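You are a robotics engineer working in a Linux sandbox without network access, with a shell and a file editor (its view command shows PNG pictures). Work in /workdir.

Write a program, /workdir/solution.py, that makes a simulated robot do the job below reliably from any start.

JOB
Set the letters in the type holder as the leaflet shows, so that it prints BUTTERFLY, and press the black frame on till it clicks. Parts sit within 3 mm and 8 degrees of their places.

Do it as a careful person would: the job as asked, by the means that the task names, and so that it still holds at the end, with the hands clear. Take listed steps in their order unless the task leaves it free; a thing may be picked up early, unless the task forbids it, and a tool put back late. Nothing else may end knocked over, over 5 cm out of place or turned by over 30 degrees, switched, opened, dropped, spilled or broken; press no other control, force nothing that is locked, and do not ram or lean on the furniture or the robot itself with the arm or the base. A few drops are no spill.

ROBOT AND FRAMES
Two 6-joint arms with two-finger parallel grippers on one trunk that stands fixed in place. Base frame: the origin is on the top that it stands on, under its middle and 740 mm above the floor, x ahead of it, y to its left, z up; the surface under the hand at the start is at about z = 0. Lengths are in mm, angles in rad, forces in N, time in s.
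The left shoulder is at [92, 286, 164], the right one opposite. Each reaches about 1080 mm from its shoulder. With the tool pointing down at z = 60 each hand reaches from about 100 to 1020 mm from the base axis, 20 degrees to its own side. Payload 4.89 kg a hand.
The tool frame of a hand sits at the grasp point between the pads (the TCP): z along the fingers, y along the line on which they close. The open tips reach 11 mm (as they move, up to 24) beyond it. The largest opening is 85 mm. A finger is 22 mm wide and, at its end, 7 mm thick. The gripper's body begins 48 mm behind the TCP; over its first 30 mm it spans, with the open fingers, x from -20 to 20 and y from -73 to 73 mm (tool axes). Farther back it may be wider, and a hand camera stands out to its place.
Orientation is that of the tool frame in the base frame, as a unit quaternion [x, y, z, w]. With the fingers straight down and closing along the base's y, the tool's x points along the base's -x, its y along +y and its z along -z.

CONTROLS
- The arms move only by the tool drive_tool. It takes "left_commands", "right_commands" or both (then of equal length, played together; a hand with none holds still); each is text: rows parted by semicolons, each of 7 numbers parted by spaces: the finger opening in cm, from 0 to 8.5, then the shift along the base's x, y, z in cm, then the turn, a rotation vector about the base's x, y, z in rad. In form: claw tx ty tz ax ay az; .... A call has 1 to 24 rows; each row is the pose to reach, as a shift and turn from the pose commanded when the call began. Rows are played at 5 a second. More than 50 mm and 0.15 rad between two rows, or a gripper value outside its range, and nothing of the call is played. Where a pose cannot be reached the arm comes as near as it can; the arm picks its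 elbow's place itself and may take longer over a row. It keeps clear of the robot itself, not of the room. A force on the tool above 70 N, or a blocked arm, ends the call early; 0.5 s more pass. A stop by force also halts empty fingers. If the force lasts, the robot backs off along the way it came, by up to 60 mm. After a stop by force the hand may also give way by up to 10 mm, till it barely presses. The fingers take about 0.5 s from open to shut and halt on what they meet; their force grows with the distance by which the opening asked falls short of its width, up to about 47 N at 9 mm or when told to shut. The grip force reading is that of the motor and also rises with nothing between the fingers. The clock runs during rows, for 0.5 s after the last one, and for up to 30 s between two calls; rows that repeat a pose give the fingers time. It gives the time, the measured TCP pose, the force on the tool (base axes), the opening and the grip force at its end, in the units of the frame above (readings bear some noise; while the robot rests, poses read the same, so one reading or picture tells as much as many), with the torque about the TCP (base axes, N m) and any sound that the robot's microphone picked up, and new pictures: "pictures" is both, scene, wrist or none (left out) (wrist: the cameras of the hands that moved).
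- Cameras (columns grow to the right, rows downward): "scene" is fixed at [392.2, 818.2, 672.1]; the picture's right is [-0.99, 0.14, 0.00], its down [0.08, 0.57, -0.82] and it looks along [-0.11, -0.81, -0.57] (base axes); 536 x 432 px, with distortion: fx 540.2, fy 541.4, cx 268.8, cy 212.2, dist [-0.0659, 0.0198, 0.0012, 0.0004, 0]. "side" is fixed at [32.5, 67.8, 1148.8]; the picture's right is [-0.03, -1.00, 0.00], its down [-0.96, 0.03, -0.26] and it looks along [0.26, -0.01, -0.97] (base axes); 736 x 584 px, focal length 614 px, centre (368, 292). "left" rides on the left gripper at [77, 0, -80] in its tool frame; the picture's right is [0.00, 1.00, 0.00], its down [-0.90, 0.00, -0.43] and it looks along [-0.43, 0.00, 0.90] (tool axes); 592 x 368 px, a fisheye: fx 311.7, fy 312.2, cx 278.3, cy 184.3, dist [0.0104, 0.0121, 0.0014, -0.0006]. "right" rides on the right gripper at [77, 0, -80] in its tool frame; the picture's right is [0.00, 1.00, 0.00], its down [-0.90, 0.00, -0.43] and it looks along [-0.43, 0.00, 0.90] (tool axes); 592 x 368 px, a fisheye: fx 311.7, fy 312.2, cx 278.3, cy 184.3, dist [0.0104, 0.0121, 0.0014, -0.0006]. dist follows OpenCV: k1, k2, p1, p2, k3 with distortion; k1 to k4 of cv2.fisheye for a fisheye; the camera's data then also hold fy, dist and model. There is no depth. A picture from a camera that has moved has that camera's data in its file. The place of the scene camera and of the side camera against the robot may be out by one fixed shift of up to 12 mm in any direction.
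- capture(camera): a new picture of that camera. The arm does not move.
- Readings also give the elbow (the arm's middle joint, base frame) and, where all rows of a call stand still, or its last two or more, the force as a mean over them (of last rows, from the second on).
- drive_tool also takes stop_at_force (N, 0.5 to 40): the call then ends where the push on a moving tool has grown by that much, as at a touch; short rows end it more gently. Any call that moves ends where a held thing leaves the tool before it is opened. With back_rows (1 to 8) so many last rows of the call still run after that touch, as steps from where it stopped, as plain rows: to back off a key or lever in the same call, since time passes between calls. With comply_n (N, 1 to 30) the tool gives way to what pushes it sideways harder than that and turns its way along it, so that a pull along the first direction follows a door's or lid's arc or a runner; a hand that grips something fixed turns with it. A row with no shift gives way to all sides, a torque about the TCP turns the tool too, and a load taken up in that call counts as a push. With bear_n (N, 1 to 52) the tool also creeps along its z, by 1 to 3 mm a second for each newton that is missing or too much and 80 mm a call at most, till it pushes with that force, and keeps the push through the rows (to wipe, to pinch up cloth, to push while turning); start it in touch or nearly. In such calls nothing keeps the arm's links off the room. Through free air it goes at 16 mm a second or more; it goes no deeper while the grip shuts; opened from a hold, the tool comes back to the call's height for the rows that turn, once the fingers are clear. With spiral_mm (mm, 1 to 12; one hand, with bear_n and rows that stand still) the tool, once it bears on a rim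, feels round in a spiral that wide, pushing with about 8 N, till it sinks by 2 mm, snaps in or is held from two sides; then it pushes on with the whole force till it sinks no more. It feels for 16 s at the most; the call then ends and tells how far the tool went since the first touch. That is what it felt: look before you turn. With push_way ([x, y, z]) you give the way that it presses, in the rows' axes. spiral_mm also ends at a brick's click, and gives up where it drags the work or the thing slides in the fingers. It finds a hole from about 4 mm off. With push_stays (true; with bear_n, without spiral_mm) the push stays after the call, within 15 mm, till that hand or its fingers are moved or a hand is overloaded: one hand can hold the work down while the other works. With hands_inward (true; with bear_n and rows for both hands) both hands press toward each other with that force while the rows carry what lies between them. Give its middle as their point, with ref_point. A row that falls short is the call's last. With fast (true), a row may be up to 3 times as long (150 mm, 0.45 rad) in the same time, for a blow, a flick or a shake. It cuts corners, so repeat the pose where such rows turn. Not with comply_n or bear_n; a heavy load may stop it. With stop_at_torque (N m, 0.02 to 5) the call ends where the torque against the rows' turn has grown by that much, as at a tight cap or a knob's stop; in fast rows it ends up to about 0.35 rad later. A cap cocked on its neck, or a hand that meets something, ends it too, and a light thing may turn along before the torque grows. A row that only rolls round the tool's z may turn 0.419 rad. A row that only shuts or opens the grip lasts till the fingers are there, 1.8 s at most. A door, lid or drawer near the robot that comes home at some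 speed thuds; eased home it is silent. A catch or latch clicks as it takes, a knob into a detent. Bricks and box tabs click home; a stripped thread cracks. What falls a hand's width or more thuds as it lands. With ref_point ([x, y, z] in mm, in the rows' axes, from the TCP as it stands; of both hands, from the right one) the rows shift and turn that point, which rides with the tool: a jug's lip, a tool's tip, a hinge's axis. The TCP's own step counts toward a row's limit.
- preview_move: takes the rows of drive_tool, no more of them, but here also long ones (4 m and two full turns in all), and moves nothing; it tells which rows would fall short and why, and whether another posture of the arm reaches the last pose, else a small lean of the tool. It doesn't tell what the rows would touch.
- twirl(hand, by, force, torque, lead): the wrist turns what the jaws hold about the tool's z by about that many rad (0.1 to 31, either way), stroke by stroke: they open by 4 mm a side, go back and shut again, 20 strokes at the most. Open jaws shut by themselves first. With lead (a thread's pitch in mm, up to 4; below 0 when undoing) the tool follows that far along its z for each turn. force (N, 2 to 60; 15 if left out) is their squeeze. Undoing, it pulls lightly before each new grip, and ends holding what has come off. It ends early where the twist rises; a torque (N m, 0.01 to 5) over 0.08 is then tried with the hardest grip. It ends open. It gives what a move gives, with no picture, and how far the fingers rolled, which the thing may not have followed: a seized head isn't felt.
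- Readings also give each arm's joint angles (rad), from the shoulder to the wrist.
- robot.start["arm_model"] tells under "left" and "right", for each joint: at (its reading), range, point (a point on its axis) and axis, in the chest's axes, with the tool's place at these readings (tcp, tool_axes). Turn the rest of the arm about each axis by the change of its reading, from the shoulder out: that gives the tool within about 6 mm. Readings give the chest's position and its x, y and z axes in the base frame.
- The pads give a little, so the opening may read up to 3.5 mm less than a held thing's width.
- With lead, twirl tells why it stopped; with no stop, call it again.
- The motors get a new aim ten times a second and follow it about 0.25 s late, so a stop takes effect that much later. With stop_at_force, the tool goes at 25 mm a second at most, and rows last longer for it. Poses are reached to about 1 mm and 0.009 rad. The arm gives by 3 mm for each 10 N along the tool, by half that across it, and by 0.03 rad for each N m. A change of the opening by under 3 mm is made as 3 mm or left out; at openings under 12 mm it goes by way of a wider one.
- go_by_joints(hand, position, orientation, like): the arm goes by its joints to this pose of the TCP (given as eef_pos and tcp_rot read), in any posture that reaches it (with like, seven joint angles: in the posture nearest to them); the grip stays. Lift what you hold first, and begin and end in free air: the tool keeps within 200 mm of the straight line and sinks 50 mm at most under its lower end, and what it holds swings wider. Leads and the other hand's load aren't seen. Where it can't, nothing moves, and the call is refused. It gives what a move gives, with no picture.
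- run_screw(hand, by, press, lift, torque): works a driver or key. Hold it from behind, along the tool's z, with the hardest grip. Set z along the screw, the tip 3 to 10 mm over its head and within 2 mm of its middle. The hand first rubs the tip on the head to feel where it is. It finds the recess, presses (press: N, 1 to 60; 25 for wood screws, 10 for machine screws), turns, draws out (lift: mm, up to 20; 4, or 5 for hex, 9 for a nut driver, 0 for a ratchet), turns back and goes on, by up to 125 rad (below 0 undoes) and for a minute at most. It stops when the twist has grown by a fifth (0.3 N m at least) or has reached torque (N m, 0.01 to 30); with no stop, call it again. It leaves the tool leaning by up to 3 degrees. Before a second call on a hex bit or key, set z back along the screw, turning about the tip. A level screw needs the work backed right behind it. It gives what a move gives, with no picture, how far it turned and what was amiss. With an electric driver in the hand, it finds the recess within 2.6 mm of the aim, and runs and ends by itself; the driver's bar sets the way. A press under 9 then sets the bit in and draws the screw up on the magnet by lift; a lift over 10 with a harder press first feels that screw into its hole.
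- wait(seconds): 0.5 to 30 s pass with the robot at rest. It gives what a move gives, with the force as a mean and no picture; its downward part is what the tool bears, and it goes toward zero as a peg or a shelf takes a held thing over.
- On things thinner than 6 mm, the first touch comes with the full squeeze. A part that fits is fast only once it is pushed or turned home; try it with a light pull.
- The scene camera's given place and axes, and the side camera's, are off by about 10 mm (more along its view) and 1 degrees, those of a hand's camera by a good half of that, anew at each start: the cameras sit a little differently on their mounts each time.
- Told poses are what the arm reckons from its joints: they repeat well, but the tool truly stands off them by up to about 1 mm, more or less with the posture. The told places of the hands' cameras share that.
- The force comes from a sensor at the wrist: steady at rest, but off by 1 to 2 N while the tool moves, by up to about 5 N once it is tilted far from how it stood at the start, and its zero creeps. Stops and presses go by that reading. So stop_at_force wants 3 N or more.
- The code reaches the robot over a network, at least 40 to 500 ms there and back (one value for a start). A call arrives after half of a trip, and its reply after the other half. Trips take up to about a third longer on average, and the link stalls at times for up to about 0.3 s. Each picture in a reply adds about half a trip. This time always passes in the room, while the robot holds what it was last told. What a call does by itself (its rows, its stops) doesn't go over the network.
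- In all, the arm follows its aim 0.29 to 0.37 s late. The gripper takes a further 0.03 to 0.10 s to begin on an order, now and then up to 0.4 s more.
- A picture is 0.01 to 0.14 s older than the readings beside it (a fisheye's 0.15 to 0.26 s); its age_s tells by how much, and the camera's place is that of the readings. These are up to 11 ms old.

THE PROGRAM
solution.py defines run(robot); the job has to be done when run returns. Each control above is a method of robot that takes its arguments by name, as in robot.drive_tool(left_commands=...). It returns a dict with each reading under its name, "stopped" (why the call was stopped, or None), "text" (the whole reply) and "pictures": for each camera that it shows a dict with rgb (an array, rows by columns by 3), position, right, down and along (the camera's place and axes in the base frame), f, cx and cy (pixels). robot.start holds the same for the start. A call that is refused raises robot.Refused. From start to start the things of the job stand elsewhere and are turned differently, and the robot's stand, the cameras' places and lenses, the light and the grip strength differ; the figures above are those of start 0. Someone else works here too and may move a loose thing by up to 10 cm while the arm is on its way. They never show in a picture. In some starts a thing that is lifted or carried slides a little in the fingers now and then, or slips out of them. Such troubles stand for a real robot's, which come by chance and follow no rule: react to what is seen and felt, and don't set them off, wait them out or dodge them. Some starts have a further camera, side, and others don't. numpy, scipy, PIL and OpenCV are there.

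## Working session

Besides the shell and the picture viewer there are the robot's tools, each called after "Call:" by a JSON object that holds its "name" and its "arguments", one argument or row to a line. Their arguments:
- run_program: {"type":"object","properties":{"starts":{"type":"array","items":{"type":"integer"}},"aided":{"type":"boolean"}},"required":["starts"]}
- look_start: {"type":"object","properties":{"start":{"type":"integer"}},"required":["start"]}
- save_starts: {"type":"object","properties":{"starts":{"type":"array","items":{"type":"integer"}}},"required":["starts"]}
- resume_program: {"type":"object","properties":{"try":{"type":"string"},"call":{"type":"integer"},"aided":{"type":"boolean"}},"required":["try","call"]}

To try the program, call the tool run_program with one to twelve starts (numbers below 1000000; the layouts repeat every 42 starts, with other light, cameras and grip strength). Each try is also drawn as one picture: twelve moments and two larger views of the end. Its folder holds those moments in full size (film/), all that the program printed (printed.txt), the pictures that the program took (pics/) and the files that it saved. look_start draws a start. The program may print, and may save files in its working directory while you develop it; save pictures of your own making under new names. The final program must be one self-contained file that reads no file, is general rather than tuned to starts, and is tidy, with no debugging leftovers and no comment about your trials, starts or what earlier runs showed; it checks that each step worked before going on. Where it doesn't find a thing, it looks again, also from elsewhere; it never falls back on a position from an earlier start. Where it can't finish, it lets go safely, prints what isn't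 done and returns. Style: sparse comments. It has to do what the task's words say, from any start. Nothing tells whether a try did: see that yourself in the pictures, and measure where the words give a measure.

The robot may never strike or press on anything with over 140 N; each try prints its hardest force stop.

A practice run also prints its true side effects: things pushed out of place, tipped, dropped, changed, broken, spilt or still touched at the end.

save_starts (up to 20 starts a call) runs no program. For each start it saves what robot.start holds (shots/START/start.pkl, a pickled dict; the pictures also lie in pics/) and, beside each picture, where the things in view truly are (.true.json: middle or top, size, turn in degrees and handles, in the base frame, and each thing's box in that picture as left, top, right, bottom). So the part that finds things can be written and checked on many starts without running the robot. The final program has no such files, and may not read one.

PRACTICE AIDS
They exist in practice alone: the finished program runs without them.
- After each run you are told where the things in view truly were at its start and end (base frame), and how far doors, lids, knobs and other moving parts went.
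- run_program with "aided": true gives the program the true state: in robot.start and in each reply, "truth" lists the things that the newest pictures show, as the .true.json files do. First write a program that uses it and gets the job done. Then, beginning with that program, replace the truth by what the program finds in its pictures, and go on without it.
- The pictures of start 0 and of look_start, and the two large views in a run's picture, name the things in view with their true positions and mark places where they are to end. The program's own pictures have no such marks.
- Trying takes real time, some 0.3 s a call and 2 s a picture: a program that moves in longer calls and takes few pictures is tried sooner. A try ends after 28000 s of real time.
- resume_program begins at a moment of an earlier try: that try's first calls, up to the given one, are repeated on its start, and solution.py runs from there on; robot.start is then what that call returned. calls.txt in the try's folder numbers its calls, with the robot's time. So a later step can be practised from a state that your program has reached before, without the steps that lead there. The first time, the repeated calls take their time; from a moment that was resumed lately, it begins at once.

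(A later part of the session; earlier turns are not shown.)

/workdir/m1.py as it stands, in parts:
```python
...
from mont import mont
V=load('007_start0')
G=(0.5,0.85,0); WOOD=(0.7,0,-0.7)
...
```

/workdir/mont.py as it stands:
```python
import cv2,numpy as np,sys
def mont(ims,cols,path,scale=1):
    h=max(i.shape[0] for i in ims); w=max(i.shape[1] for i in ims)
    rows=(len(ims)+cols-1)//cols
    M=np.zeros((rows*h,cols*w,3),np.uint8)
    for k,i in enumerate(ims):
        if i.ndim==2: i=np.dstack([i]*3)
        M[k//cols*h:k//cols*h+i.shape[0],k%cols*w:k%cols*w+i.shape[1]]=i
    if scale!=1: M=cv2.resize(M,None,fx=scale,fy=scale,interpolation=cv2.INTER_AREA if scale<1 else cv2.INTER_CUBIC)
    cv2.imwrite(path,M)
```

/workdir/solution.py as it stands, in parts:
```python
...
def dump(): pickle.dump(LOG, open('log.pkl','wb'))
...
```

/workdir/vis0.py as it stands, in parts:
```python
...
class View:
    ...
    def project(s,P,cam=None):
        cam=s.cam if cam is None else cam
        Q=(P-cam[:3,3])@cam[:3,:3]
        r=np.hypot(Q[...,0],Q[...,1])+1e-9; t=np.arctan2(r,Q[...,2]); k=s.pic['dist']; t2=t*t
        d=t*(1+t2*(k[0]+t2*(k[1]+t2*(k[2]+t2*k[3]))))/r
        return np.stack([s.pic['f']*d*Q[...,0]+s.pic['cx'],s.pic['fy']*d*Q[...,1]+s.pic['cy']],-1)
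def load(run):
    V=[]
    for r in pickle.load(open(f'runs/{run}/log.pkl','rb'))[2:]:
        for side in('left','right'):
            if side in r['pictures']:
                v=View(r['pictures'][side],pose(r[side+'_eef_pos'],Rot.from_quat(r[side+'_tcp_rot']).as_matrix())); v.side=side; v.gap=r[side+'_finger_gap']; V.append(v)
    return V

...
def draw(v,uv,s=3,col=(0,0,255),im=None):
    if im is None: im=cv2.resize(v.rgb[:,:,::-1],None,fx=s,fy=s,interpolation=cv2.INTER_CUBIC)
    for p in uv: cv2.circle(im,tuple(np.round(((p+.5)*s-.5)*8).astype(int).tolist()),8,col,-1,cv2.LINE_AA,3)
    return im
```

View /workdir/v/a.png

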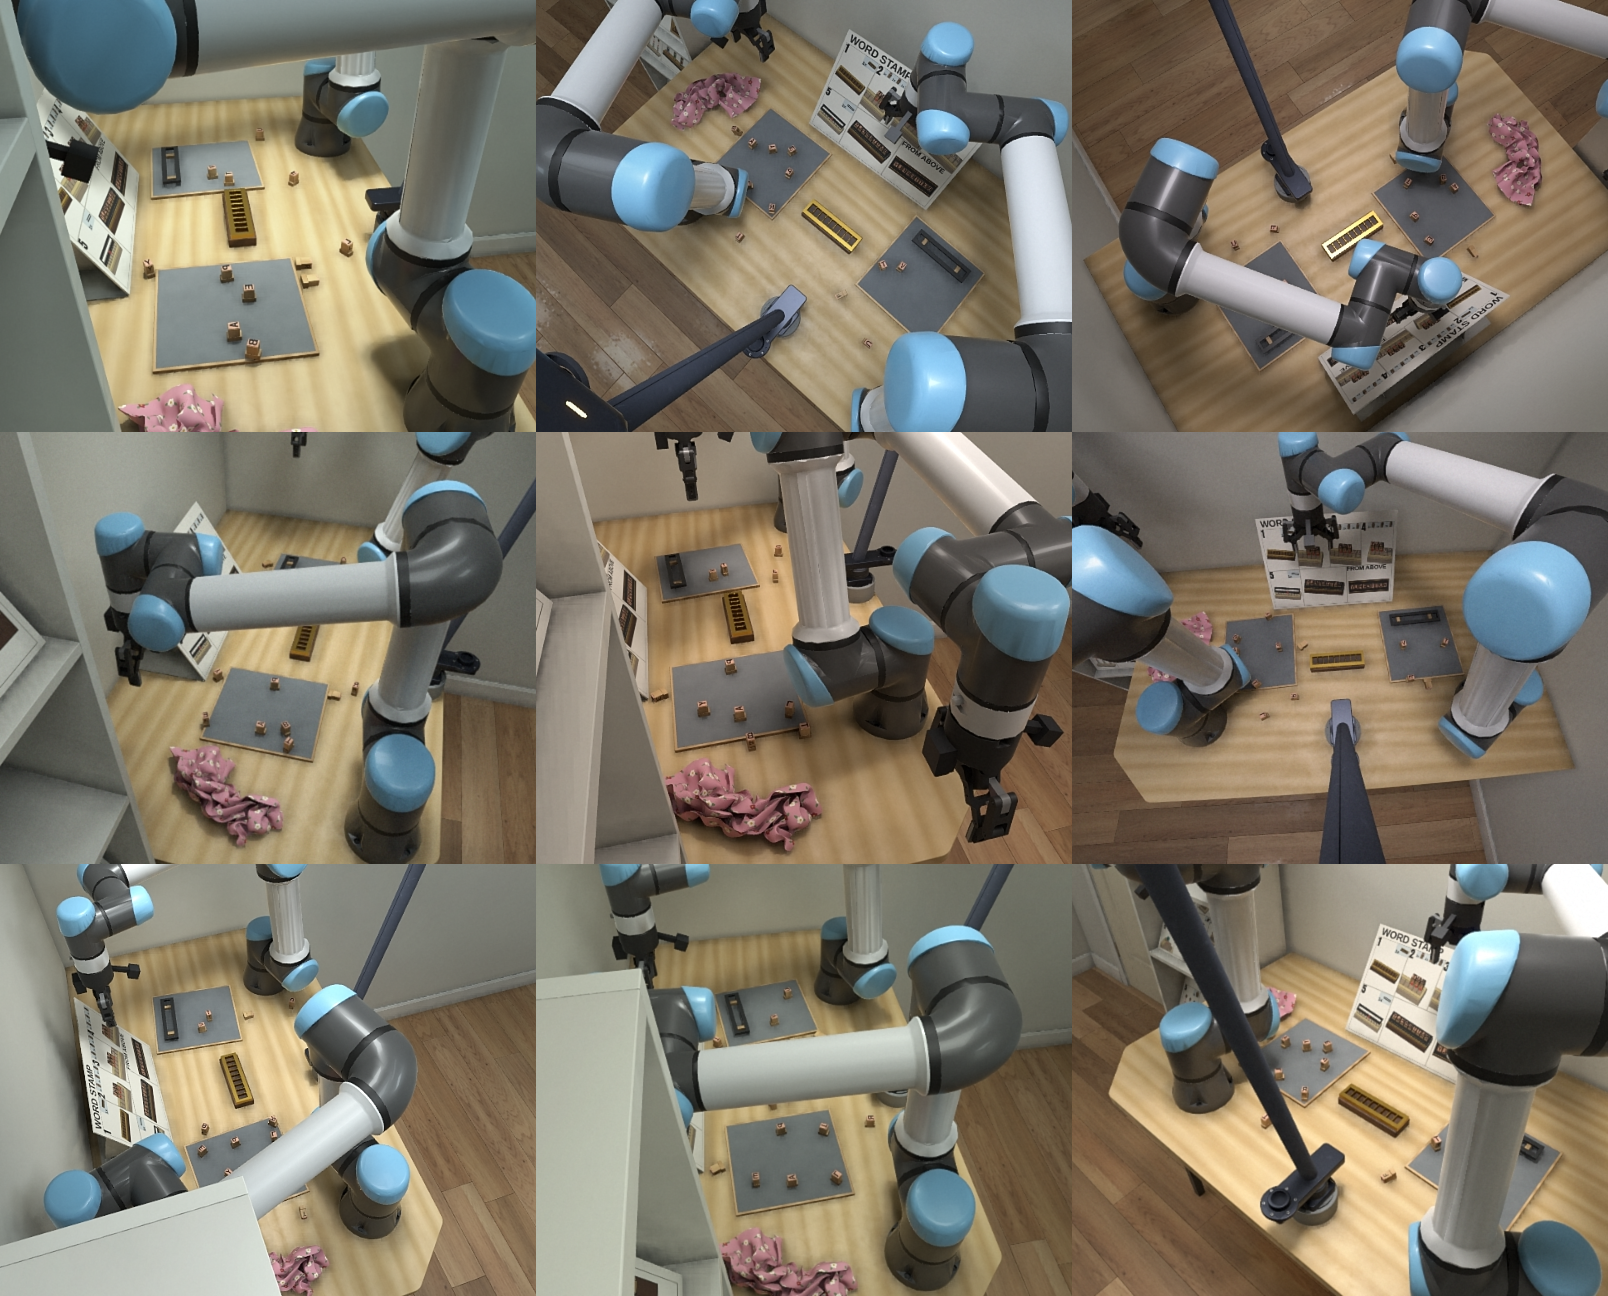

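```bash
cd /workdir && cat p1.py && python3 p2.py | tail -30; ls runs/006_start0/pics
```

```text
from kin0 import *
import pickle,re,collections
np.set_printoptions(suppress=True, precision=2, linewidth=200)
O=pickle.load(open('runs/008_start0/prev.pkl','rb'))
K=Kin('right'); KL=Kin('left'); ql=np.array([-0.574, -0.421, 2.016, 1.593, 1.569, -0.576])
why=collections.Counter(); B=[]; OK=[]
for T,t in O:
    m=re.search(r'\(row (\d+): ([^;]*); short by ([\d.]+) mm and ([\d.]+)',t)
    if not m:
        why[t[:60]]+=1; OK.append(T[-1]); continue
    row=int(m[1])-3; why[m[2]]+=1
    if row<=0: continue
    B.append((m[2],T[row-1],T[row],float(m[3]),float(m[4])))
print(why)
print([ (b[3],b[4]) for b in B[:30]])
def pairs(T):
    q=K.ik(T); C=K.caps(q); CL=KL.caps(ql); d={}
    for a in ('foot','shoulder','house','upper'):
        for b in ('fore','w1','w2','w3','palm','cam','fing'):
            if b=='fore' and a=='upper': continue
            d[a+'-'+b]=segdist(*C[a][:2],*C[b][:2])-C[a][2]-C[b][2]
    for b in ('w3','palm','cam','fing'): d['fore-'+b]=segdist(*C['fore'][:2],*C[b][:2])-C['fore'][2]-C[b][2]
    for b in C:
        for a in CL: d['L'+a+'-'+b]=segdist(*CL[a][:2],*C[b][:2])-CL[a][2]-C[b][2]
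        for a,c in dict(pfoot=([0,0,0],[0,0,40],50),pole=([-30,0,60],[-300,0,900],25),plate=([40,0,80],[-90,0,80],25)).items(): d[a+'-'+b]=segdist(np.array(c[0],float),np.array(c[1],float),*C[b][:2])-c[2]-C[b][2]
    k=min(d,key=d.get); return q,k,d[k],d
if __name__=='__main__':
    S=collections.defaultdict(list)
    for w,T0,T1,sh,_ in B:
        T=T1.copy(); T[:3,3]+=(T0-T1)[:3,3]/10*min(sh,10)
        q,k,d,_=pairs(T)
        if 'joint' in w: S[w].append(q[2])
        else: S[w+' '+k].append(d)
    for k in sorted(S): print(k,len(S[k]),np.percentile(S[k],[0,10,50,90,100]))
    S=collections.defaultdict(list)
    for T in OK:
        q,k,d,_=pairs(T); S[k].append(d)
    for k in sorted(S): print('ok',k,len(S[k]),np.percentile(S[k],[0,10,50]))
Counter({"the arm would meet the robot's body": 499, 'every row is in reach': 264, 'the arm would meet the other arm': 117, 'joint 6 at its end (1 is at the shoulder)': 20})
[(9.0, 0.0), (11.0, 0.0), (10.0, 0.0), (6.0, 0.0), (6.0, 0.0), (4.0, 0.0), (8.0, 0.0), (6.0, 0.0), (9.0, 0.0), (5.0, 0.0), (4.0, 0.0), (6.0, 0.0), (11.0, 0.0), (11.0, 0.0), (8.0, 0.0), (6.0, 0.0), (10.0, 0.0), (4.0, 0.0), (4.0, 0.0), (5.0, 0.0), (9.0, 0.0), (12.0, 0.0), (6.0, 0.0), (4.0, 0.0), (9.0, 0.0), (10.0, 0.0), (9.0, 0.0), (6.0, 0.0), (4.0, 0.0), (11.0, 0.0)]
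{'foot_r': 69.0, 'sh_r': 60.0, 'sh_top': 13.0, 'h0': 38.0, 'h1': 137.0, 'h_r': 50.0, 'up_r': 11.0, 'w1_r': 40.0, 'w2a': -7.0, 'w2b': 95.0, 'w2_r': 49.0, 'w3b': -80.0, 'w3_r': 41.0, 'py': 41.0, 'pz': -72.0, 'p_r': 20.0, 'cx': 78.0, 'cz': -101.0, 'c_r': 11.0, 'f_r': 19.0, 'fz': 7.0, 'm': 43.0, 'pf': 16.0, 'plx': 10.0, 'plz': 86.0, 'pl_r': -13.0, 'fore_r': 38.0}
Lhouse-cam 12 [-3.69 -2.16  0.74  6.91 14.25]
Lhouse-fing 2 [-1.37 -0.84  1.29  3.42  3.96]
Lhouse-palm 20 [-5.77 -4.73 -0.78  1.96 14.35]
Lhouse-w2 3 [-6.94 -5.23  1.59  4.46  5.18]
Lhouse-w3 16 [-11.25  -5.82   0.08   7.23  13.77]
Lupper-w2 2 [-4.01 -2.78  2.14  7.07  8.3 ]
Lupper-w3 3 [-4.81 -4.13 -1.4   1.19  1.84]
foot-fing 1 [5.25 5.25 5.25 5.25 5.25]
house-cam 52 [-20.05  -6.08  -0.71   1.99   3.28]
house-palm 60 [-7.78 -2.03  1.23  2.84  3.97]
house-w2 22 [-3.74 -2.97 -0.24  2.05  2.53]
house-w3 5 [-0.42 -0.25  2.58  6.55  9.1 ]
pfoot-fing 6 [-5.86 -4.51 -0.58  6.09  6.95]
plate-cam 1 [0.55 0.55 0.55 0.55 0.55]
plate-fing 1 [-0.29 -0.29 -0.29 -0.29 -0.29]
plate-palm 5 [-0.01  0.13  0.71  1.82  1.85]
pole-palm 4 [-1.23 -0.64  2.18  7.15  8.66]
pole-w2 8 [-47.2  -18.25  -0.65   7.28   7.47]
shoulder-fing 1 [1. 1. 1. 1. 1.]
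shoulder-w1 193 [-3.35 -1.72 -0.35  1.06  4.03]
[('house-fing', -3), ('house-fing', -1), ('pfoot-fing', -2), ('house-palm', -11), ('foot-fing', -1), ('house-cam', 0), ('Lhouse-w3', -7), ('house-cam', -9), ('plate-palm', 0), ('shoulder-w1', 0), ('shoulder-w1', -1), ('house-palm', -5)]
000_left.json
000_left.png
000_right.json
000_right.png
000_scene.json
000_scene.png
000_side.json
000_side.png
002_right.json
002_right.png
003_right.json
003_right.png
005_right.json
005_right.png
006_right.json
006_right.png
007_right.json
007_right.png
009_right.json
009_right.png
063_left.json
063_left.png
063_scene.json
063_scene.png
064_left.json
064_left.png
064_scene.json
064_scene.png
065_side.json
065_side.png
```

```bash
cd /workdir && cut -c1-260 runs/005_start0/printed.txt | head -60; cat runs/009_start0/calls.txt | head -5; ls runs/009_start0; python3 - <<'E'
import json
t=json.load(open('/workdir/shots/0/pics/'+[f for f in __import__('os').listdir('/workdir/shots/0/pics') if 'side.true' in f][0]))
for x in t['things']:
    if x['name'] in('letter r stamp','type holder','stamp leaflet'): print(x)
print({k:v for k,v in t.items() if k!='things'})
E
```

```text
right [ 400 -150  330] [ 400.  -150.4  330.4] None [0.356, -0.187, 0.0, 1.782, 1.593, 1.571, 0.358]
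right [564.7 -20.  275.5] [564.9 -19.3 274.6] None [0.548, 0.206, 0.0, 1.689, 2.281, 1.799, 0.506]
right [561.2 -20.  176.8] [561.2 -20.6 177.6] None [0.497, 0.326, 0.0, 1.695, 2.201, 1.663, 0.487]
right [ 564.7 -200.   275.5] [ 564.1 -199.9  275.2] None [0.208, -0.051, 0.0, 1.979, 2.37, 1.663, 0.192]
right [ 561.2 -200.   176.8] [ 561.3 -199.6  176.7] None [0.183, 0.108, 0.0, 1.977, 2.285, 1.606, 0.175]
right [ 400 -150  250] [ 400.7 -150.4  249.9] None [0.356, -0.161, 0.0, 1.967, 1.805, 1.571, 0.356]
clock: 14.0
left_eef_pos: [573.6, 403.7, 344.3]
left_tcp_rot: [0.001, 1.0, -0.001, -0.001]
left_force: [0.0, 0.3, -0.5]
left_mean force: [0.03, 0.06, -0.12]
left_torque: [-0.04, 0.0, 0.0]
left_finger_gap: 85.1
left_grip_force: 0.0
left_joint angles: [-0.234, 0.01, 0.0, 1.567, 1.576, 1.569, -0.236]
left_elbow: [66.1, 413.9, 588.9]
right_eef_pos: [400.7, -150.4, 249.9]
right_tcp_rot: [0.001, 1.0, 0.0, -0.001]
right_force: [-0.5, 0.1, -1.3]
right_mean force: [-1.26, -0.04, -0.83]
right_torque: [-0.02, -0.09, -0.03]
right_finger_gap: 85.1
right_grip_force: 0.1
right_joint angles: [0.356, -0.161, 0.0, 1.967, 1.805, 1.571, 0.356]
right_elbow: [-6.0, -437.1, 584.0]
right joints allow a turn about the tool's z of: [2.618, -3.316]
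chest position: [0.1, -0.0, 164.1]
chest axes: [[1.0, 0.0, 0.0], [0.0, 1.0, 0.0], [0.0, 0.0, 1.0]]
right [352.2 -97.   96.7] [351.6 -96.6  96.8] None [0.421, 0.192, 0.0, 1.993, 1.777, 1.396, 0.384]
right [329.5 -97.   87.5] [329.3 -97.3  87.7] None [0.55, 0.01, 0.0, 2.283, 2.293, 1.567, 0.55]
right [301.4 -97.   86.7] [301.7 -96.9  86.5] None [0.806, 0.019, 0.0, 2.532, 2.915, 1.927, 0.74]
right [ 317.  -137.5   87.5] [ 316.6 -137.2   87.6] None [0.475, -0.087, 0.0, 2.372, 2.279, 1.571, -1.093]
right [ 400 -330  150] [ 400.7 -330.4  149.9] None [-0.134, -0.295, 0.0, 2.34, 2.047, 1.569, -0.134]
right [ 493.2 -330.    79.7] [ 493.  -330.1   79. ] None [-0.08, 0.288, 0.0, 1.913, 1.759, 1.613, -0.072]
right [ 470.5 -330.    80.5] [ 470.1 -329.3   81.5] None [-0.11, 0.021, 0.0, 2.295, 2.318, 1.567, -0.112]
right [ 437.  -330.    77.8] [ 437.5 -330.3   77.4] None [-0.192, -0.017, 0.0, 2.777, 3.334, 1.463, -0.157]
right [ 436.3 -389.4   80.9] [ 437.6 -330.3   77.4] None [-0.192, -0.017, 0.0, 2.777, 3.332, 1.463, -0.157]
right [ 356.8 -255.    81.4] [ 357.2 -255.5   81.2] None [0.099, -0.199, 0.0, 2.485, 2.288, 1.571, 0.096]
right [ 327.7 -255.    82.8] [ 336.8 -255.3   82.6] None [0.161, -0.333, 0.0, 2.782, 2.859, 1.635, 0.15]
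right [ 350 -330  200] [ 349.6 -329.   199.5] None [-0.15, -0.511, 0.0, 2.321, 1.81, 1.574, -0.15]
left [400 250 300] [399.8 250.1 300.3] None [0.101, -0.325, 0.0, 1.957, 1.632, 1.569, 0.099]
left [356.8 240.   81.4] [356.8 240.2  81.2] None [0.148, -0.176, 0.0, 2.47, 2.297, 1.571, 0.147]
left [356.8 120.   81.4] [356.7 120.   81.5] None [0.469, 0.028, 0.0, 2.288, 2.316, 1.573, 0.476]
left [243.2  85.   58.7] [243.7  85.2  59. ] None [0.553, 0.108, 0.0, 2.227, 1.948, 1.344, 0.503]
left [229.1  85.   51.4] [229.1  84.7  51.5] None [0.737, -0.017, 0.0, 2.445, 2.431, 1.569, 0.738]
left [208.   63.9  51.4] [208.   63.6  50.3] None [0.822, 0.012, 0.0, 2.419, 2.435, 1.571, -0.747]
left [208.   84.4  56.9] [207.6  84.5  57.3] None [0.456, -0.168, 0.0, 2.768, 2.836, 1.134, -1.066]
clock: 62.3
left_eef_pos: [207.6, 84.5, 57.3]
left_tcp_rot: [0.686, 0.685, -0.17, 0.174]
left_force: [1.0, -1.6, 0.6]
left_mean force: [1.04, -1.27, 1.15]
left_torque: [0.22, 0.12, -0.06]
left_finger_gap: 85.1
left_grip_force: 0.0
left_joint angles: [0.456, -0.168, 0.0, 2.768, 2.836, 1.134, -1.066]
left_elbow: [-6.0, 445.1, 583.0]
right_eef_pos: [349.7, -329.0, 199.5]
right_tcp_rot: [0.0, 1.0, -0.002, 0.0]
right_force: [-0.2, 0.4, -0.9]
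1 2.3 s drive_tool
2 6.2 s drive_tool
3 9.2 s drive_tool
4 10.7 s drive_tool
5 12.3 s drive_tool
calls.txt
film
film.png
log.pkl
pics
printed.txt
solution.py
{'name': 'letter r stamp', 'centre': [209.0, 61.0, 7.0], 'size': [14.0, 24.0, 31.0], 'yaw': 6.0, 'tilt': 90, 'foot_top_z': [0.0, 14.0], 'box': [363, 355, 376, 372]}
{'name': 'stamp leaflet', 'centre': [629.0, -109.0, 133.0], 'size': [420.0, 193.0, 265.0], 'yaw': -90.0, 'tilt': 0, 'foot_top_z': [0.0, 265.0], 'box': [339, 53, 576, 205]}
{'name': 'type holder', 'centre': [317.0, -97.0, 16.0], 'size': [170.0, 56.0, 32.0], 'yaw': -90.0, 'tilt': 0, 'foot_top_z': [0.0, 32.0], 'box': [405, 289, 498, 321]}
{'time_s': 0.0}
```

```bash
mkdir -p /workdir/src && cd /workdir && cat > src/a_geom.py <<'E'
"""Set the stamps of BUTTERFLY in the type holder and press the black frame on.

Everything is found with the hand cameras, by fitting edge models of the things
to pictures. Lengths are in mm, angles in rad, poses are 4 x 4 matrices.
"""
import heapq
import itertools

import cv2
import numpy as np
from numpy.linalg import inv, norm
from scipy.spatial.transform import Rotation

X, Y, Z = np.eye(3)


class Trouble(Exception):
    """A step did not work."""


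# ---------------------------------------------------------------- geometry

def dot(a, b):
    return (a * b).sum(-1)


def unit(v):
    return v / norm(v, axis=-1, keepdims=True)


def rot(v):
    v = np.array(v, float)
    return Rotation.from_rotvec(v.reshape(-1, 3)).as_matrix().reshape(v.shape + (3,))


def rotvec(R):
    return Rotation.from_matrix(R.reshape(-1, 3, 3)).as_rotvec().reshape(R.shape[:-1])


def pose(p=(0, 0, 0), R=np.eye(3)):
    p, R = np.asarray(p, float), np.asarray(R, float)
    T = np.zeros(np.broadcast_shapes(p.shape[:-1], R.shape[:-2]) + (4, 4))
    T[..., :3, :3], T[..., :3, 3], T[..., 3, 3] = R, p, 1
    return T


def turn(axis, angle):
    return pose(R=rot(np.multiply.outer(angle, axis)))


def twist(v):
    return pose(v[:3], rot(v[3:]))


def place(T):
    return T[..., :3, 3]


def apply(T, points):
    return np.asarray(points) @ np.swapaxes(T[..., :3, :3], -1, -2) + (place(T) if T.ndim == 2 else place(T)[..., None, :])


def offset(a, b):
    """Shift and turn, in base axes, that lead from pose a to pose b."""
    return np.concatenate([place(b) - place(a), rotvec(b[..., :3, :3] @ a[:3, :3].T)], -1)


def displaced(T, step):
    return pose(place(T) + step[..., :3], rot(step[..., 3:]) @ T[:3, :3])


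def line(a, b, spacing=8):
    step = offset(a, b)
    count = int(max(norm(step[:3]) / spacing, norm(step[3:]) / 0.025)) + 1
    return displaced(a, np.outer(np.arange(1, count + 1) / count, step))


def grid(*axes):
    return np.stack(np.meshgrid(*axes, indexing='ij'), -1).reshape(-1, len(axes)).astype(float)


def segment_distance(a, b, c, d):
    u, v, w = b - a, d - c, a - c
    uu, uv, vv, uw, vw = dot(u, u), dot(u, v), dot(v, v), dot(u, w), dot(v, w)
    s = np.clip((uv * vw - vv * uw) / (uu * vv - uv * uv + 1e-6), 0, 1)
    t = np.clip((uv * s + vw) / vv, 0, 1)
    s = np.clip((uv * t - uw) / uu, 0, 1)
    return norm(w + s[..., None] * u - t[..., None] * v, axis=-1)


class Boxes:
    """A set of oriented boxes."""

    def __init__(self, poses=np.zeros((0, 4, 4)), halves=np.zeros((0, 3))):
        self.poses, self.halves = poses, halves

    @classmethod
    def spanning(cls, *spans):
        """Each span is (x0, x1, y0, y1, z0, z1)."""
        spans = np.array(spans, float).reshape(-1, 3, 2)
        return cls(pose(spans.mean(2)), abs(spans[..., 1] - spans[..., 0]) / 2)

    def __add__(self, other):
        return Boxes(np.concatenate([self.poses, other.poses]), np.concatenate([self.halves, other.halves]))

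    def at(self, T):
        return Boxes(T @ self.poses, self.halves)

    def grown(self, by):
        return Boxes(self.poses, self.halves + by)

    def local(self, points):
        return np.einsum('...bi,bij->...bj', points[..., None, :] - place(self.poses), self.poses[:, :3, :3])

    def distance(self, points):
        """From each point to the nearest box; below zero inside."""
        beyond = abs(self.local(points)) - self.halves
        return (norm(np.maximum(beyond, 0), axis=-1) + np.minimum(beyond.max(-1), 0)).min(-1, initial=1e3)

    def hide(self, points, eye):
        start = self.local(points)
        way = self.local(eye) - start + 1e-9
        t0, t1 = (-self.halves - start) / way, (self.halves - start) / way
        enter, leave = np.minimum(t0, t1).max(-1), np.maximum(t0, t1).min(-1)
        return (np.maximum(enter, 0) < np.minimum(leave, 1)).any(-1)

    def gap_to(self, other, poses):
        """Lower bound of the distance to the other boxes, with these carried to each of the poses."""
        mine = poses[:, None] @ self.poses
        least = np.full(len(poses), 1e3)
        for local, half in zip(inv(other.poses), other.halves):
            T = local @ mine
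            R, p = T[..., :3, :3], place(T)
            theirs = abs(p) - half - dot(abs(R), self.halves[:, None])
            own = abs((R * p[..., None]).sum(-2)) - self.halves - half @ abs(R)
            least = np.minimum(least, np.maximum(theirs, own).max(-1).min(-1))
        return least


E
cat > src/b_arm.py <<'E'
# ---------------------------------------------------------------- the arms

DOWN = pose(R=np.diag([-1, 1, -1]))
MOUNT = pose([77, 0, -80], np.column_stack([Y, unit(np.array([-.9026, 0, -.4305])), unit(np.array([-.4305, 0, .9026]))]))
JOINT_LOW = np.array([-2.6, -1.5, 0.3, -1.0, 0.35, -2.95])
JOINT_HIGH = np.array([2.6, 1.85, 2.74, 4.6, 2.8, 2.95])
POLE = [(0 * Z, 30 * Z, 62), (20 * X + 80 * Z, -90 * X + 80 * Z, 42), (-30 * X + 60 * Z, -300 * X + 900 * Z, 63)]
WIDE = 85


def fingertip(gap):
    """How far the fingers reach beyond the TCP."""
    return np.interp(gap, [18, 42, 60, 85], [24.2, 22.1, 18.9, 11])


def hand_boxes(gap):
    """Fingers, body and camera in the tool frame."""
    tip, inner = fingertip(gap), gap / 2
    spans = [(-20, 20, -64 - gap / 9, 64 + gap / 9, -90, -48), (-39, 39, -45, 45, -165, -80), (58, 104, -20, 20, -122, -78)]
    for side in (-1, 1):
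        spans += [(-11, 11, side * inner, side * (inner + 7.5), tip - 22, tip),
                  (-11, 11, side * inner, side * (inner + 13), tip - 38, tip - 22),
                  (-19, 19, side * (inner - 3), side * (inner + 31), -48, tip - 38)]
    return Boxes.spanning(*spans)


class Arm:
    def __init__(self, robot, side):
        self.robot, self.side = robot, side
        self.sign = 1 if side == 'right' else -1
        self.shoulder = np.array([60, -420 * self.sign, 164.])
        self.mount = np.zeros(6)
        self.read(robot.start)
        self.aim = self.tcp
        self.opening = WIDE

    def read(self, reply):
        def value(name):
            return np.array(reply[f'{self.side}_{name}'], float)
        self.tcp = pose(value('eef_pos'), Rotation.from_quat(value('tcp_rot')).as_matrix())
        self.joints = np.delete(value('joint angles'), 2)
        self.gap, self.force = float(value('finger_gap')), value('force')
        self.reply = reply

    def plane(self, azimuth):
        """Radial and sideways axes of the arm's plane."""
        c, s = np.cos(azimuth), self.sign * np.sin(azimuth)
        return np.stack([c, s, 0 * c], -1), self.sign * np.stack([-s, c, 0 * c], -1)

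    def chain(self, joints):
        """Tool poses, and the links as capsules: those of the upper arm, and those from the forearm on."""
        radial, side = self.plane(joints[..., 0])
        q = np.moveaxis(joints, -1, 0)[..., None]
        upper, fore, wrist = (np.sin(t) * radial + np.cos(t) * Z for t in (q[1], q[1] + q[2], q[1] + q[2] - q[3] + np.pi / 2))
        z = np.cos(q[4]) * side + np.sin(q[4]) * np.cross(self.sign * side, wrist)
        x = -wrist * np.cos(q[5]) - self.sign * np.cross(z, wrist) * np.sin(q[5])
        y = np.cross(z, x)
        base = self.shoulder + 0 * side
        elbow = base + 425 * upper
        w1 = elbow + 392 * fore
        w2 = w1 + 134 * side
        tcp = w2 + 100 * wrist + 242.2 * z
        trunk = [(base - 150 * Z, base - 140 * Z, 112), (base - 100 * Z, base + 13 * Z, 100),
                 (base + 38 * side, base + 137 * side, 95), (base + 138 * side, elbow + 138 * side, 68),
                 (elbow + 20 * side, elbow + 150 * side, 75), (elbow + 7 * side, w1 + 7 * side, 52)]
        hand = [(w1 - 13 * side, w2, 42), (w2 - 7 * wrist, w2 + 95 * wrist, 49), (tcp - 262 * z, tcp - 80 * z, 41),
                (tcp - 72 * z - 42 * y, tcp - 72 * z + 42 * y, 21), (tcp - 101 * z + 30 * x, tcp - 101 * z + 80 * x, 14),
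                (tcp - 40 * z, tcp + 7 * z, 19)]
        return pose(tcp, np.stack([x, y, z], -1)), trunk, hand

    def solve(self, T):
        """Joint angles with the elbow up; nan where there are none."""
        x, z = T[..., :3, 0], T[..., :3, 2]
        centre = place(T) - 242.2 * z - self.shoulder
        with np.errstate(invalid='ignore', divide='ignore'):
            q0 = self.sign * np.arctan2(centre[..., 1], centre[..., 0]) - np.arcsin(134 / norm(centre[..., :2], axis=-1))
            radial, side = self.plane(q0)
            q4 = np.arccos(dot(z, side))
            wrist = np.cross(z, self.sign * side) / np.sin(q4)[..., None]
            out, up = dot(centre - 100 * wrist, radial), (centre - 100 * wrist)[..., 2]
            q2 = np.arccos((out ** 2 + up ** 2 - 425 ** 2 - 392 ** 2) / (2 * 425 * 392))
            q1 = np.arctan2(out, up) - np.arctan2(392 * np.sin(q2), 425 + 392 * np.cos(q2))
            q3 = q1 + q2 + np.pi - (np.arctan2(dot(wrist, radial), wrist[..., 2]) + np.pi / 2) % (2 * np.pi)
            q5 = np.arctan2(-self.sign * dot(x, np.cross(z, wrist)), -dot(x, wrist))
        return np.stack([q0, q1, q2, q3, q4, q5], -1)

    def links(self, joints=None):
        _, trunk, hand = self.chain(self.joints if joints is None else joints)
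        return trunk + hand

    def freedom(self, joints, others):
        """Room, in mm, to the joints' ends, the arm's own links and the other capsules."""
        _, trunk, hand = self.chain(joints)
        pairs = itertools.chain(itertools.product(trunk[:4], hand[1:]), itertools.product(trunk[5:], hand[3:]),
                                itertools.product(others, trunk[3:] + hand))
        room = 200 * np.minimum(joints - JOINT_LOW, JOINT_HIGH - joints).min(-1)
        for (a, b, r), (c, d, s) in pairs:
            room = np.minimum(room, segment_distance(a, b, c, d) - r - s)
        return np.nan_to_num(room, nan=-1e3)

    def rows(self, steps, opening):
        text = ';'.join('%.2f %.4f %.4f %.4f %.5f %.5f %.5f' % (opening / 10, *step[:3] / 10, *step[3:]) for step in steps)
        return {f'{self.side}_commands': text}

    def drive(self, steps, opening=None, **options):
        """One call; the steps lead from the commanded pose. Tells why it was stopped, if it was."""
        self.opening = self.opening if opening is None else opening
        self.read(self.robot.drive_tool(**self.rows(steps, self.opening), **options))
        self.aim = displaced(self.aim, steps[-1])
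        miss = offset(self.aim, self.tcp)
        slack = np.repeat([0.9, 0.008], 3)
        if norm(miss[:3]) > 3 or norm(miss[3:]) > 0.03:
            slack = 0.5 * slack * (abs(miss) < slack)
        self.aim = displaced(self.aim, miss - np.clip(miss, -slack, slack))
        return self.reply['stopped']

    def follow(self, path, opening=None, hold=0, stride=46, **options):
        """Run along closely spaced poses in as few rows as are allowed."""
        while len(path):
            steps, picked, last = offset(self.aim, path), [], np.zeros(6)
            for i, step in enumerate(steps):
                ahead = steps[min(i + 1, len(steps) - 1)] - last
                if i == len(steps) - 1 or norm(ahead[:3]) > stride or norm(ahead[3:]) > 0.145:
                    picked.append(step)
                    last = step
                    if len(picked) == 24 - hold or norm(step[3:]) > 2.7:
                        break
            end, path = path[i], path[i + 1:]
            extra = {k: v for k, v in options.items() if k != 'pictures' or not len(path)}
            stopped = self.drive(picked + [last] * (0 if len(path) else hold), opening, **extra)
            if stopped or norm(offset(end, self.tcp)[:3]) > 4 or norm(offset(end, self.tcp)[3:]) > 0.04:
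                return stopped or 'fell short'
        return None

    def slide(self, goal, opening=None, **options):
        return self.follow(line(self.aim, goal, options.get('stride', 32) / 4), opening, **options)

    def grip(self, opening):
        self.drive(np.zeros((3, 6)), opening)

    def confirms(self, path):
        """Whether the robot itself finds these poses within reach."""
        some = path[np.unique(np.linspace(0, len(path) - 1, 20).round().astype(int))]
        steps = offset(self.aim, some)
        for before, step in zip(steps[:-1], steps[1:]):
            if dot(before[3:], step[3:]) < -4:
                step[3:] -= 2 * np.pi * unit(step[3:])
        return 'fall short' not in self.robot.preview_move(**self.rows(steps, self.opening))['text']


E
cat > fing.py <<'E'
exec(open('src/a_geom.py').read()+open('src/b_arm.py').read())
import vis0,glob,json
from mont import mont
V=vis0.load('009_start0')+vis0.load('007_start0')[:1]
print([v.gap for v in V])
def edges(B):
    P=[]
    for T,h in zip(B.poses,B.halves):
        for ax in range(3):
            for s1 in(-1,1):
                for s2 in (-1,1):
                    p=np.zeros((25,3)); p[:,ax]=np.linspace(-1,1,25); p[:,(ax+1)%3]=s1; p[:,(ax+2)%3]=s2
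                    P.append(apply(T,p*h))
    return np.concatenate(P)
ims=[]
for v in (V[0],V[3],V[-2],V[-1]):
    B=hand_boxes(v.gap); B=Boxes(B.poses[3:],B.halves[3:]); P=edges(B); cam=MOUNT@twist(np.array([0,0.4,-4.7,-0.011,0.014,0.001]))
    P=P[~B.grown(-0.2).hide(P,place(cam))]
    v.rgb=(255*(v.rgb/255.)**0.6).astype(np.uint8)
    ims.append(vis0.draw(v,v.project(P,cam),2))
mont(ims,2,'v/a.png',0.8)
E
python3 fing.py
```

```text
[33.9, 33.9, 17.9, 17.9, 17.9, 17.9, 17.9, 17.9, 17.9, 17.9, 17.9, 17.9, 17.9, 17.9, 17.9, 17.9, 17.9, 17.9, 17.9, 17.9, 17.9, 17.9, 17.9, 17.9, 25.9, 25.9, 85.1]
```

View /workdir/v/a.png

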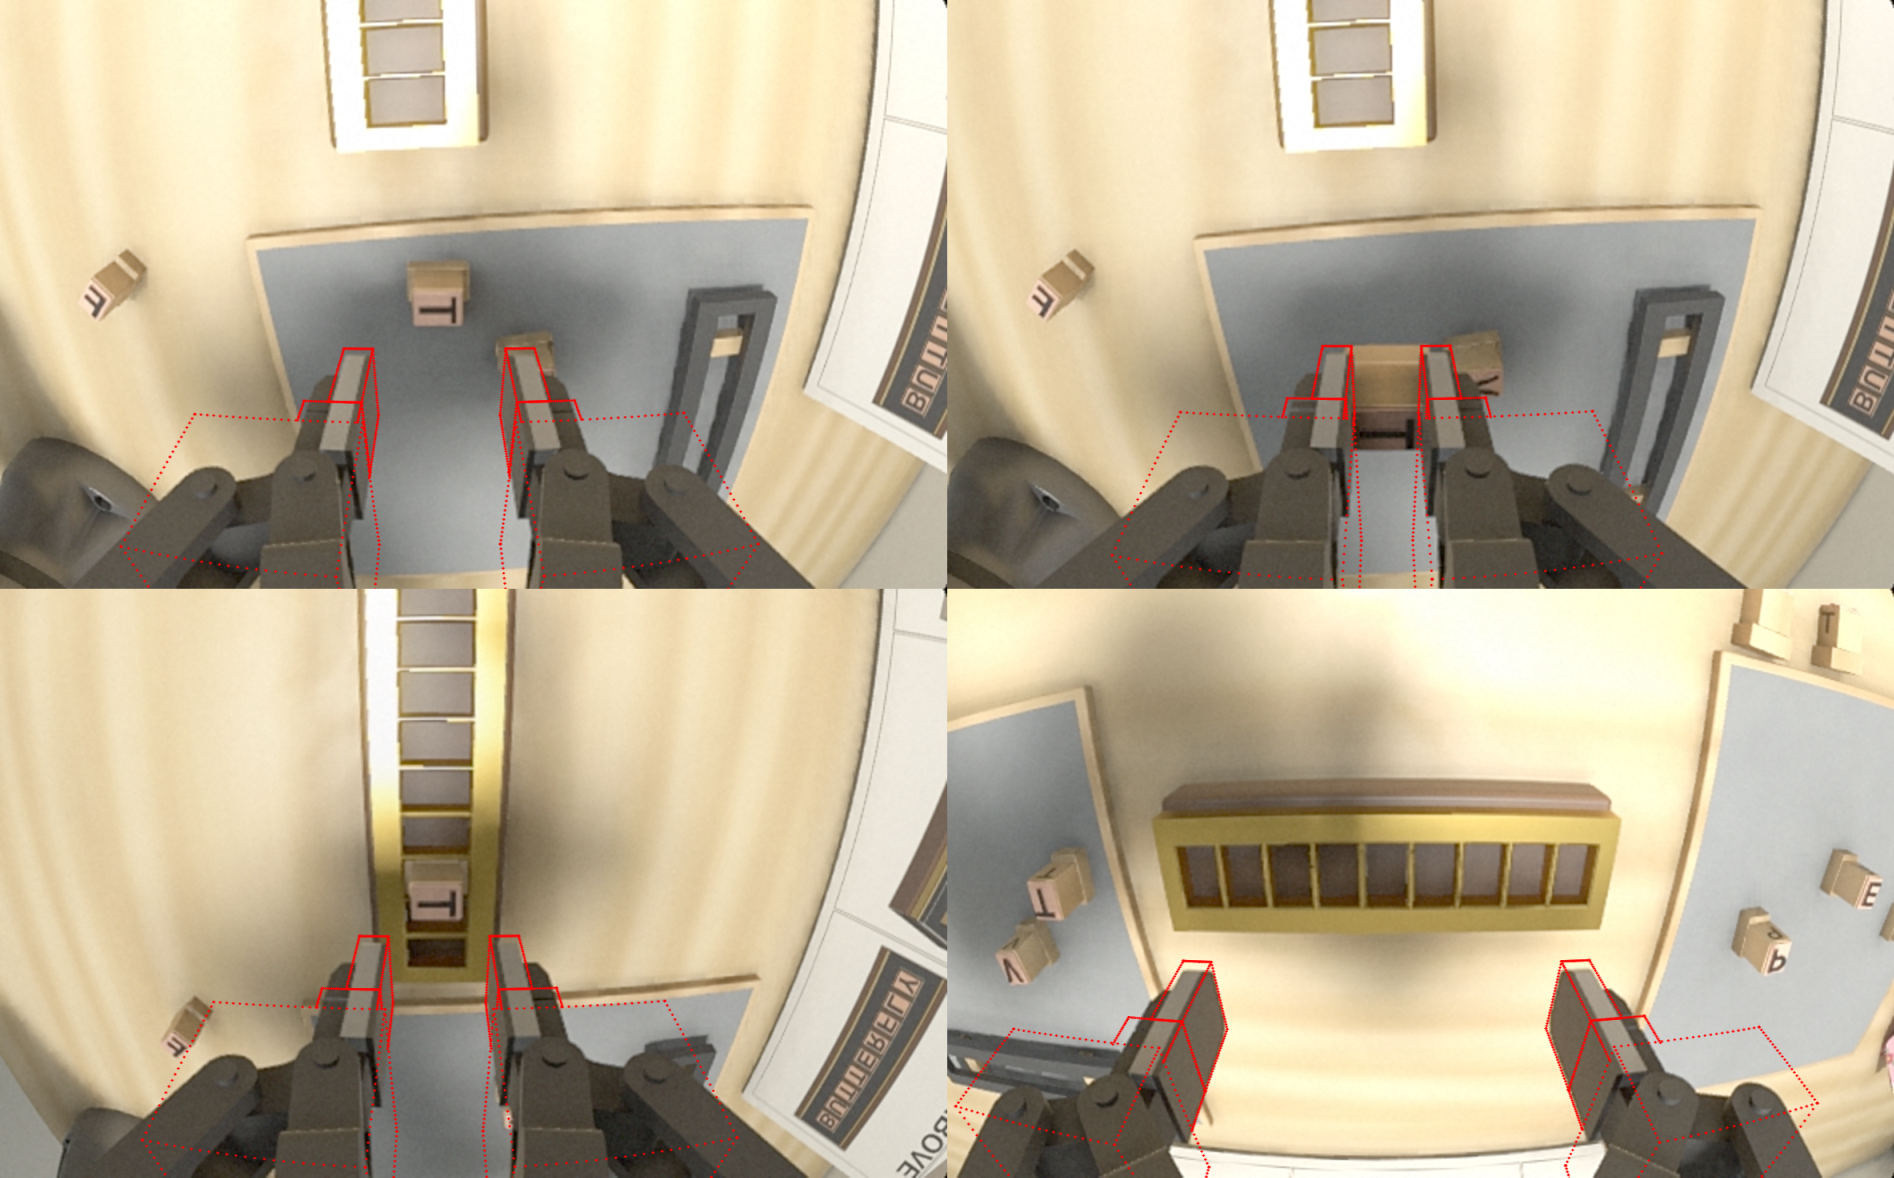

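```bash
cd /workdir && python3 - <<'E'
s=open('src/b_arm.py').read()
s=s.replace("""        spans += [(-11, 11, side * inner, side * (inner + 7.5), tip - 22, tip),
                  (-11, 11, side * inner, side * (inner + 13), tip - 38, tip - 22),
                  (-19, 19, side * (inner - 3), side * (inner + 31), -48, tip - 38)]""","""        spans += [(-11, 11, side * inner, side * (inner + 7.5), tip - 12, tip),
                  (-11, 11, side * inner, side * (inner + 13.5), tip - 45, tip - 12),
                  (-17, 17, side * inner, side * min(inner + 42, 74), -50, tip - 45)]""")
open('src/b_arm.py','w').write(s)
E
cat > src/c_view.py <<'E'
# ---------------------------------------------------------------- pictures

def sample(image, uv):
    flat = uv.reshape(-1, 2).astype(np.float32)
    padded = np.resize(flat, (-(-max(len(flat), 1) // 1024), 1024, 2))
    values = cv2.remap(image, padded, None, cv2.INTER_CUBIC, borderMode=cv2.BORDER_REPLICATE)
    return values.reshape(-1, *image.shape[2:])[:len(flat)].reshape(uv.shape[:-1] + image.shape[2:])


class View:
    """A picture of a hand camera."""

    def __init__(self, arm, picture, links):
        self.arm, self.lens, self.links = arm, picture, links
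        axes = Rotation.from_matrix(np.column_stack([picture['right'], picture['down'], picture['along']])).as_matrix()
        self.tool = pose(place(arm.tcp), axes @ MOUNT[:3, :3].T)
        hand = hand_boxes(arm.gap)
        self.fingers = Boxes(hand.poses[3:], hand.halves[3:]).at(self.tool)
        self.rgb = picture['rgb']


E
cat > src/e_cell.py <<'E'
# ---------------------------------------------------------------- moving among the things

ROOM = Boxes.spanning((-900, 900, -900, 900, -100, 0), (750, 900, -900, 900, 0, 900), (-900, 900, -900, -800, 0, 900),
                      (520, 900, 720, 900, 0, 900))
PARKED = np.array([-0.75, -0.3, 1.8, 1.5, np.pi / 2, 0])
TRANSIT_GAP = 18


class Cell:
    """Both arms and what they must keep clear of. One arm works while the other is parked."""

    def __init__(self, robot):
        self.left, self.right = self.arms = Arm(robot, 'left'), Arm(robot, 'right')
        self.things, self.views = [], []
        self.load = Boxes()

    def other(self, arm):
        return self.left if arm is self.right else self.right

    def obstacles(self, but=()):
        return sum((thing.boxes for thing in self.things if thing not in but), ROOM)

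    def room(self, arm, poses, opening, but=(), parked=True):
        """Distance of the hand from the things at each pose; far below zero where the arm cannot go."""
        joints = arm.solve(poses)
        room = np.full(len(poses), -1e3)
        free = np.isfinite(joints).all(-1)
        free[free] = arm.freedom(joints[free], POLE + self.other(arm).links(PARKED if parked else None)) > 0
        if free.any():
            obstacles = self.obstacles(but)
            gap = (hand_boxes(opening) + self.load).gap_to(obstacles, poses[free])
            for a, b, radius in arm.chain(joints[free])[2][:2]:
                gap = np.minimum(gap, obstacles.distance(np.stack([a, b])).min(0) - radius - 10)
            room[free] = gap
        return room

    def leg(self, arm, a, b, opening, need):
        """A clear path between two sets of joint angles: straight if it can be, else as the joints go."""
        ends = place(arm.chain(np.array([a, b]))[0])
        count = int(max(norm(ends[1] - ends[0]) / 7, abs(b - a).sum() / 0.03)) + 2
        share = np.linspace(0, 1, count)[:, None]
        swung = arm.chain(a + share * (b - a))[0]
        for path in pose(ends[0] + share * (ends[1] - ends[0]), swung[:, :3, :3]), swung:
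            if abs(np.diff(arm.solve(path), axis=0)).max() < 0.12:
                if self.room(arm, path[2:-1:2], opening, parked=False).min(initial=1e3) >= need:
                    return path[1:]
        return None

    def route(self, arm, goal, opening):
        ends = np.array([arm.aim, goal])
        raised = [pose(height * Z) @ end for end in ends for height in (50, 150)]
        raised += [end @ pose(-90 * Z) for end in ends]
        hubs = pose(grid([300, 440], [-420 * arm.sign, -200 * arm.sign, 40 * arm.sign], [220, 360]), DOWN[:3, :3])
        nodes = arm.solve(np.concatenate([ends, raised, hubs]))
        nodes[-len(hubs):, 5] = nodes[:2, 5].mean()
        poses = arm.chain(nodes)[0]
        need = np.minimum(self.room(arm, poses, opening, parked=False) - 1, TRANSIT_GAP)
        usable = [i for i in range(len(nodes)) if i < 2 or need[i] >= TRANSIT_GAP]
        need[:2] = np.maximum(need[:2], -1e3)
        time = np.maximum(norm(place(poses)[:, None] - place(poses), axis=-1) / 230, abs(nodes[:, None] - nodes).max(-1) / 0.7)
        reached, queue = {0: []}, [(time[0, i] + time[i, 1] + 0.3 * (i != 1), time[0, i], 0, i) for i in usable[1:]]
        heapq.heapify(queue)
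        while queue and 1 not in reached:
            _, spent, a, b = heapq.heappop(queue)
            path = None if b in reached else self.leg(arm, nodes[a], nodes[b], opening, min(need[a], need[b]))
            if path is not None:
                reached[b] = reached[a] + [path]
                for c in usable:
                    if c not in reached:
                        total = spent + 0.3 + time[b, c]
                        heapq.heappush(queue, (total + time[c, 1] + 0.3 * (c != 1), total, b, c))
        return reached.get(1)

    def travel(self, arm, goal, opening=None, **options):
        """Take the hand to a pose through free air."""
        opening = arm.opening if opening is None else opening
        for _ in range(3):
            legs = self.route(arm, goal, max(opening, arm.gap))
            if legs is None:
                raise Trouble('no clear way for the arm')
            stopped = None
            for path in legs:
                stopped = stopped or arm.follow(path, opening, **(options if path is legs[-1] else {}))
            if not stopped:
                return
            if stopped != 'fell short':
                raise Trouble(stopped)
        raise Trouble('the arm falls short')

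    def park(self, arm):
        if abs(arm.joints - PARKED)[:5].max() > 0.05:
            self.travel(arm, arm.chain(PARKED)[0])

    def snap(self, arm):
        """The picture that came with the arm's last reply, or a new one."""
        pictures = arm.reply.get('pictures') or {}
        if arm.side not in pictures:
            pictures = arm.robot.capture(camera=arm.side)['pictures']
        self.views.append(View(arm, pictures[arm.side], POLE + arm.links()[:5] + self.other(arm).links()))
        return self.views[-1]

    def look(self, point, distance, towards=Z, arms=None, right=None, opening=WIDE):
        """Take a picture of a point, as nearly from the given side as the arms allow."""
        leans = np.array([(0, 0, 0)] + [lean * np.array([np.cos(t), np.sin(t), 0]) for lean in (0.25, 0.5, 0.75, 1)
                                        for t in np.arange(12) * np.pi / 6])
        cameras = (pose(point, rot(leans))[:, None] @ DOWN @ pose(-distance * Z) @ turn(Z, np.arange(12) * np.pi / 6)
                   @ turn(X, -0.13)).reshape(-1, 4, 4)
        poses, eyes = cameras @ inv(MOUNT), place(cameras)
        wish = 9 * np.arccos(np.clip(unit(eyes - point) @ unit(towards), -1, 1))
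        if right is not None:
            wish += 9 * (1 - cameras[:, :3, 0] @ right)
        options = []
        for arm in arms or self.arms:
            joints = arm.solve(poses)
            cost = wish + abs(joints - arm.joints).max(-1) + norm(place(poses) - place(arm.tcp), axis=-1) / 300
            cost += 2 * (abs(self.other(arm).joints - PARKED)[:5].max() > 0.05)
            fine = self.room(arm, poses, opening) > TRANSIT_GAP
            for a, b, radius in POLE + arm.chain(joints)[1] + self.other(arm).links(PARKED):
                fine &= segment_distance(a, b, eyes, point + 0 * eyes) > radius - 25
            options += [(cost[i], i, arm.sign, arm) for i in np.flatnonzero(fine)]
        for _, i, _, arm in sorted(options)[:4]:
            self.park(self.other(arm))
            try:
                self.travel(arm, poses[i], opening, hold=2, pictures='wrist')
                return self.snap(arm)
            except Trouble:
                continue
        return None


E
cat > dev_log.py <<'E'

import pickle as _pk, time as _time
np.set_printoptions(suppress=True, precision=3, linewidth=200)
class _Tap:
    def __init__(s, r): s._r = r; s.log = [('start', {}, r.start)]
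    def __getattr__(s, n):
        a = getattr(s._r, n)
        if n in ('start', 'Refused'): return a
        def f(*p, **k):
            rep = a(*p, **k); s.log.append((n, k, rep)); return rep
        return f
_run = run
def run(robot):
    t = _Tap(robot); t0 = _time.time()
    try: _run(t)
    finally:
        _pk.dump(t.log, open('log.pkl', 'wb')); print('calls', len(t.log), 'real', round(_time.time() - t0), 'cpu', round(_time.process_time()))
E
cat > exp1.py <<'E'
class Blob:
    def __init__(s,b): s.boxes=b
def run(robot):
    c=Cell(robot)
    truth={}
    def take(rep):
        for t in rep.get('truth') or []:
            if isinstance(t,dict): truth[(t['name'],tuple(t['centre']))]=t
    print(str(robot.start['truth'])[:300])
    take(robot.start)
    c.things=[Blob(Boxes.spanning((0,750,-600,700,0,70))),Blob(Boxes.spanning((0,300,-450,450,0,296)).at(pose(390*X)@turn(Y,0.464)))]
    for a in c.arms:
        a.slide(pose(max(0,350-place(a.tcp)[2])*Z)@a.aim)
    def look(*a,**k):
        v=c.look(np.array(a[0],float),*a[1:],**k)
        if v is None: print('no view',a); return
        take(v.arm.reply); print(v.arm.side,v.arm.reply['clock'],a[0],place(v.tool@MOUNT).round(),(v.tool@MOUNT)[:3,0].round(1))
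    R=[c.right]; L=[c.left]
    look((340,-230,0),400,arms=R,right=Y)
    look((340,30,0),400,arms=R,right=Y)
    T={k[0]:t for k,t in truth.items()}
    lf=T['stamp leaflet']; h=np.array(T['type holder']['centre'])
    c.things=[Blob(Boxes.spanning((0,750,-600,700,0,45))),Blob(Boxes.spanning((0,300,-215,215,0,296)).at(pose([*lf['centre'][:2],0])@turn(Z,np.radians(lf['yaw']+90))@pose(-105*X)@turn(Y,0.464)))]
    for arms,s in ((R,-1),(L,1)):
        if s>0: look((340,280,0),400,arms=L,right=Y)
        for r in (X,Y,-X): look(h,190,arms=arms,right=-r*s if r is not Y else r)
        for p in ((470,80),(470,260),(450,430),(300,420),(300,230),(130,260),(140,80)):
            look((p[0],p[1]*s,15),235,arms=arms)
        for k,t in list(truth.items()):
            if k[0].endswith('stamp') and t['centre'][1]*s>-60*s and (t['tilt'] or k[0][7] in 'brfu'):
                look(t['centre'],160,arms=arms)
                if t['tilt']:
                    a=np.radians(t['yaw']); d=np.array([np.cos(a),np.sin(a),0])
                    look(t['centre'],160,arms=arms,towards=d+Z); look(t['centre'],160,arms=arms,towards=Z-d)
    _pk.dump(list(truth.values()),open('truth.pkl','wb'))
E
cat src/a_geom.py src/b_arm.py src/c_view.py src/e_cell.py exp1.py dev_log.py > solution.py; python3 -c "import solution"
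```

```text
(no output)
```

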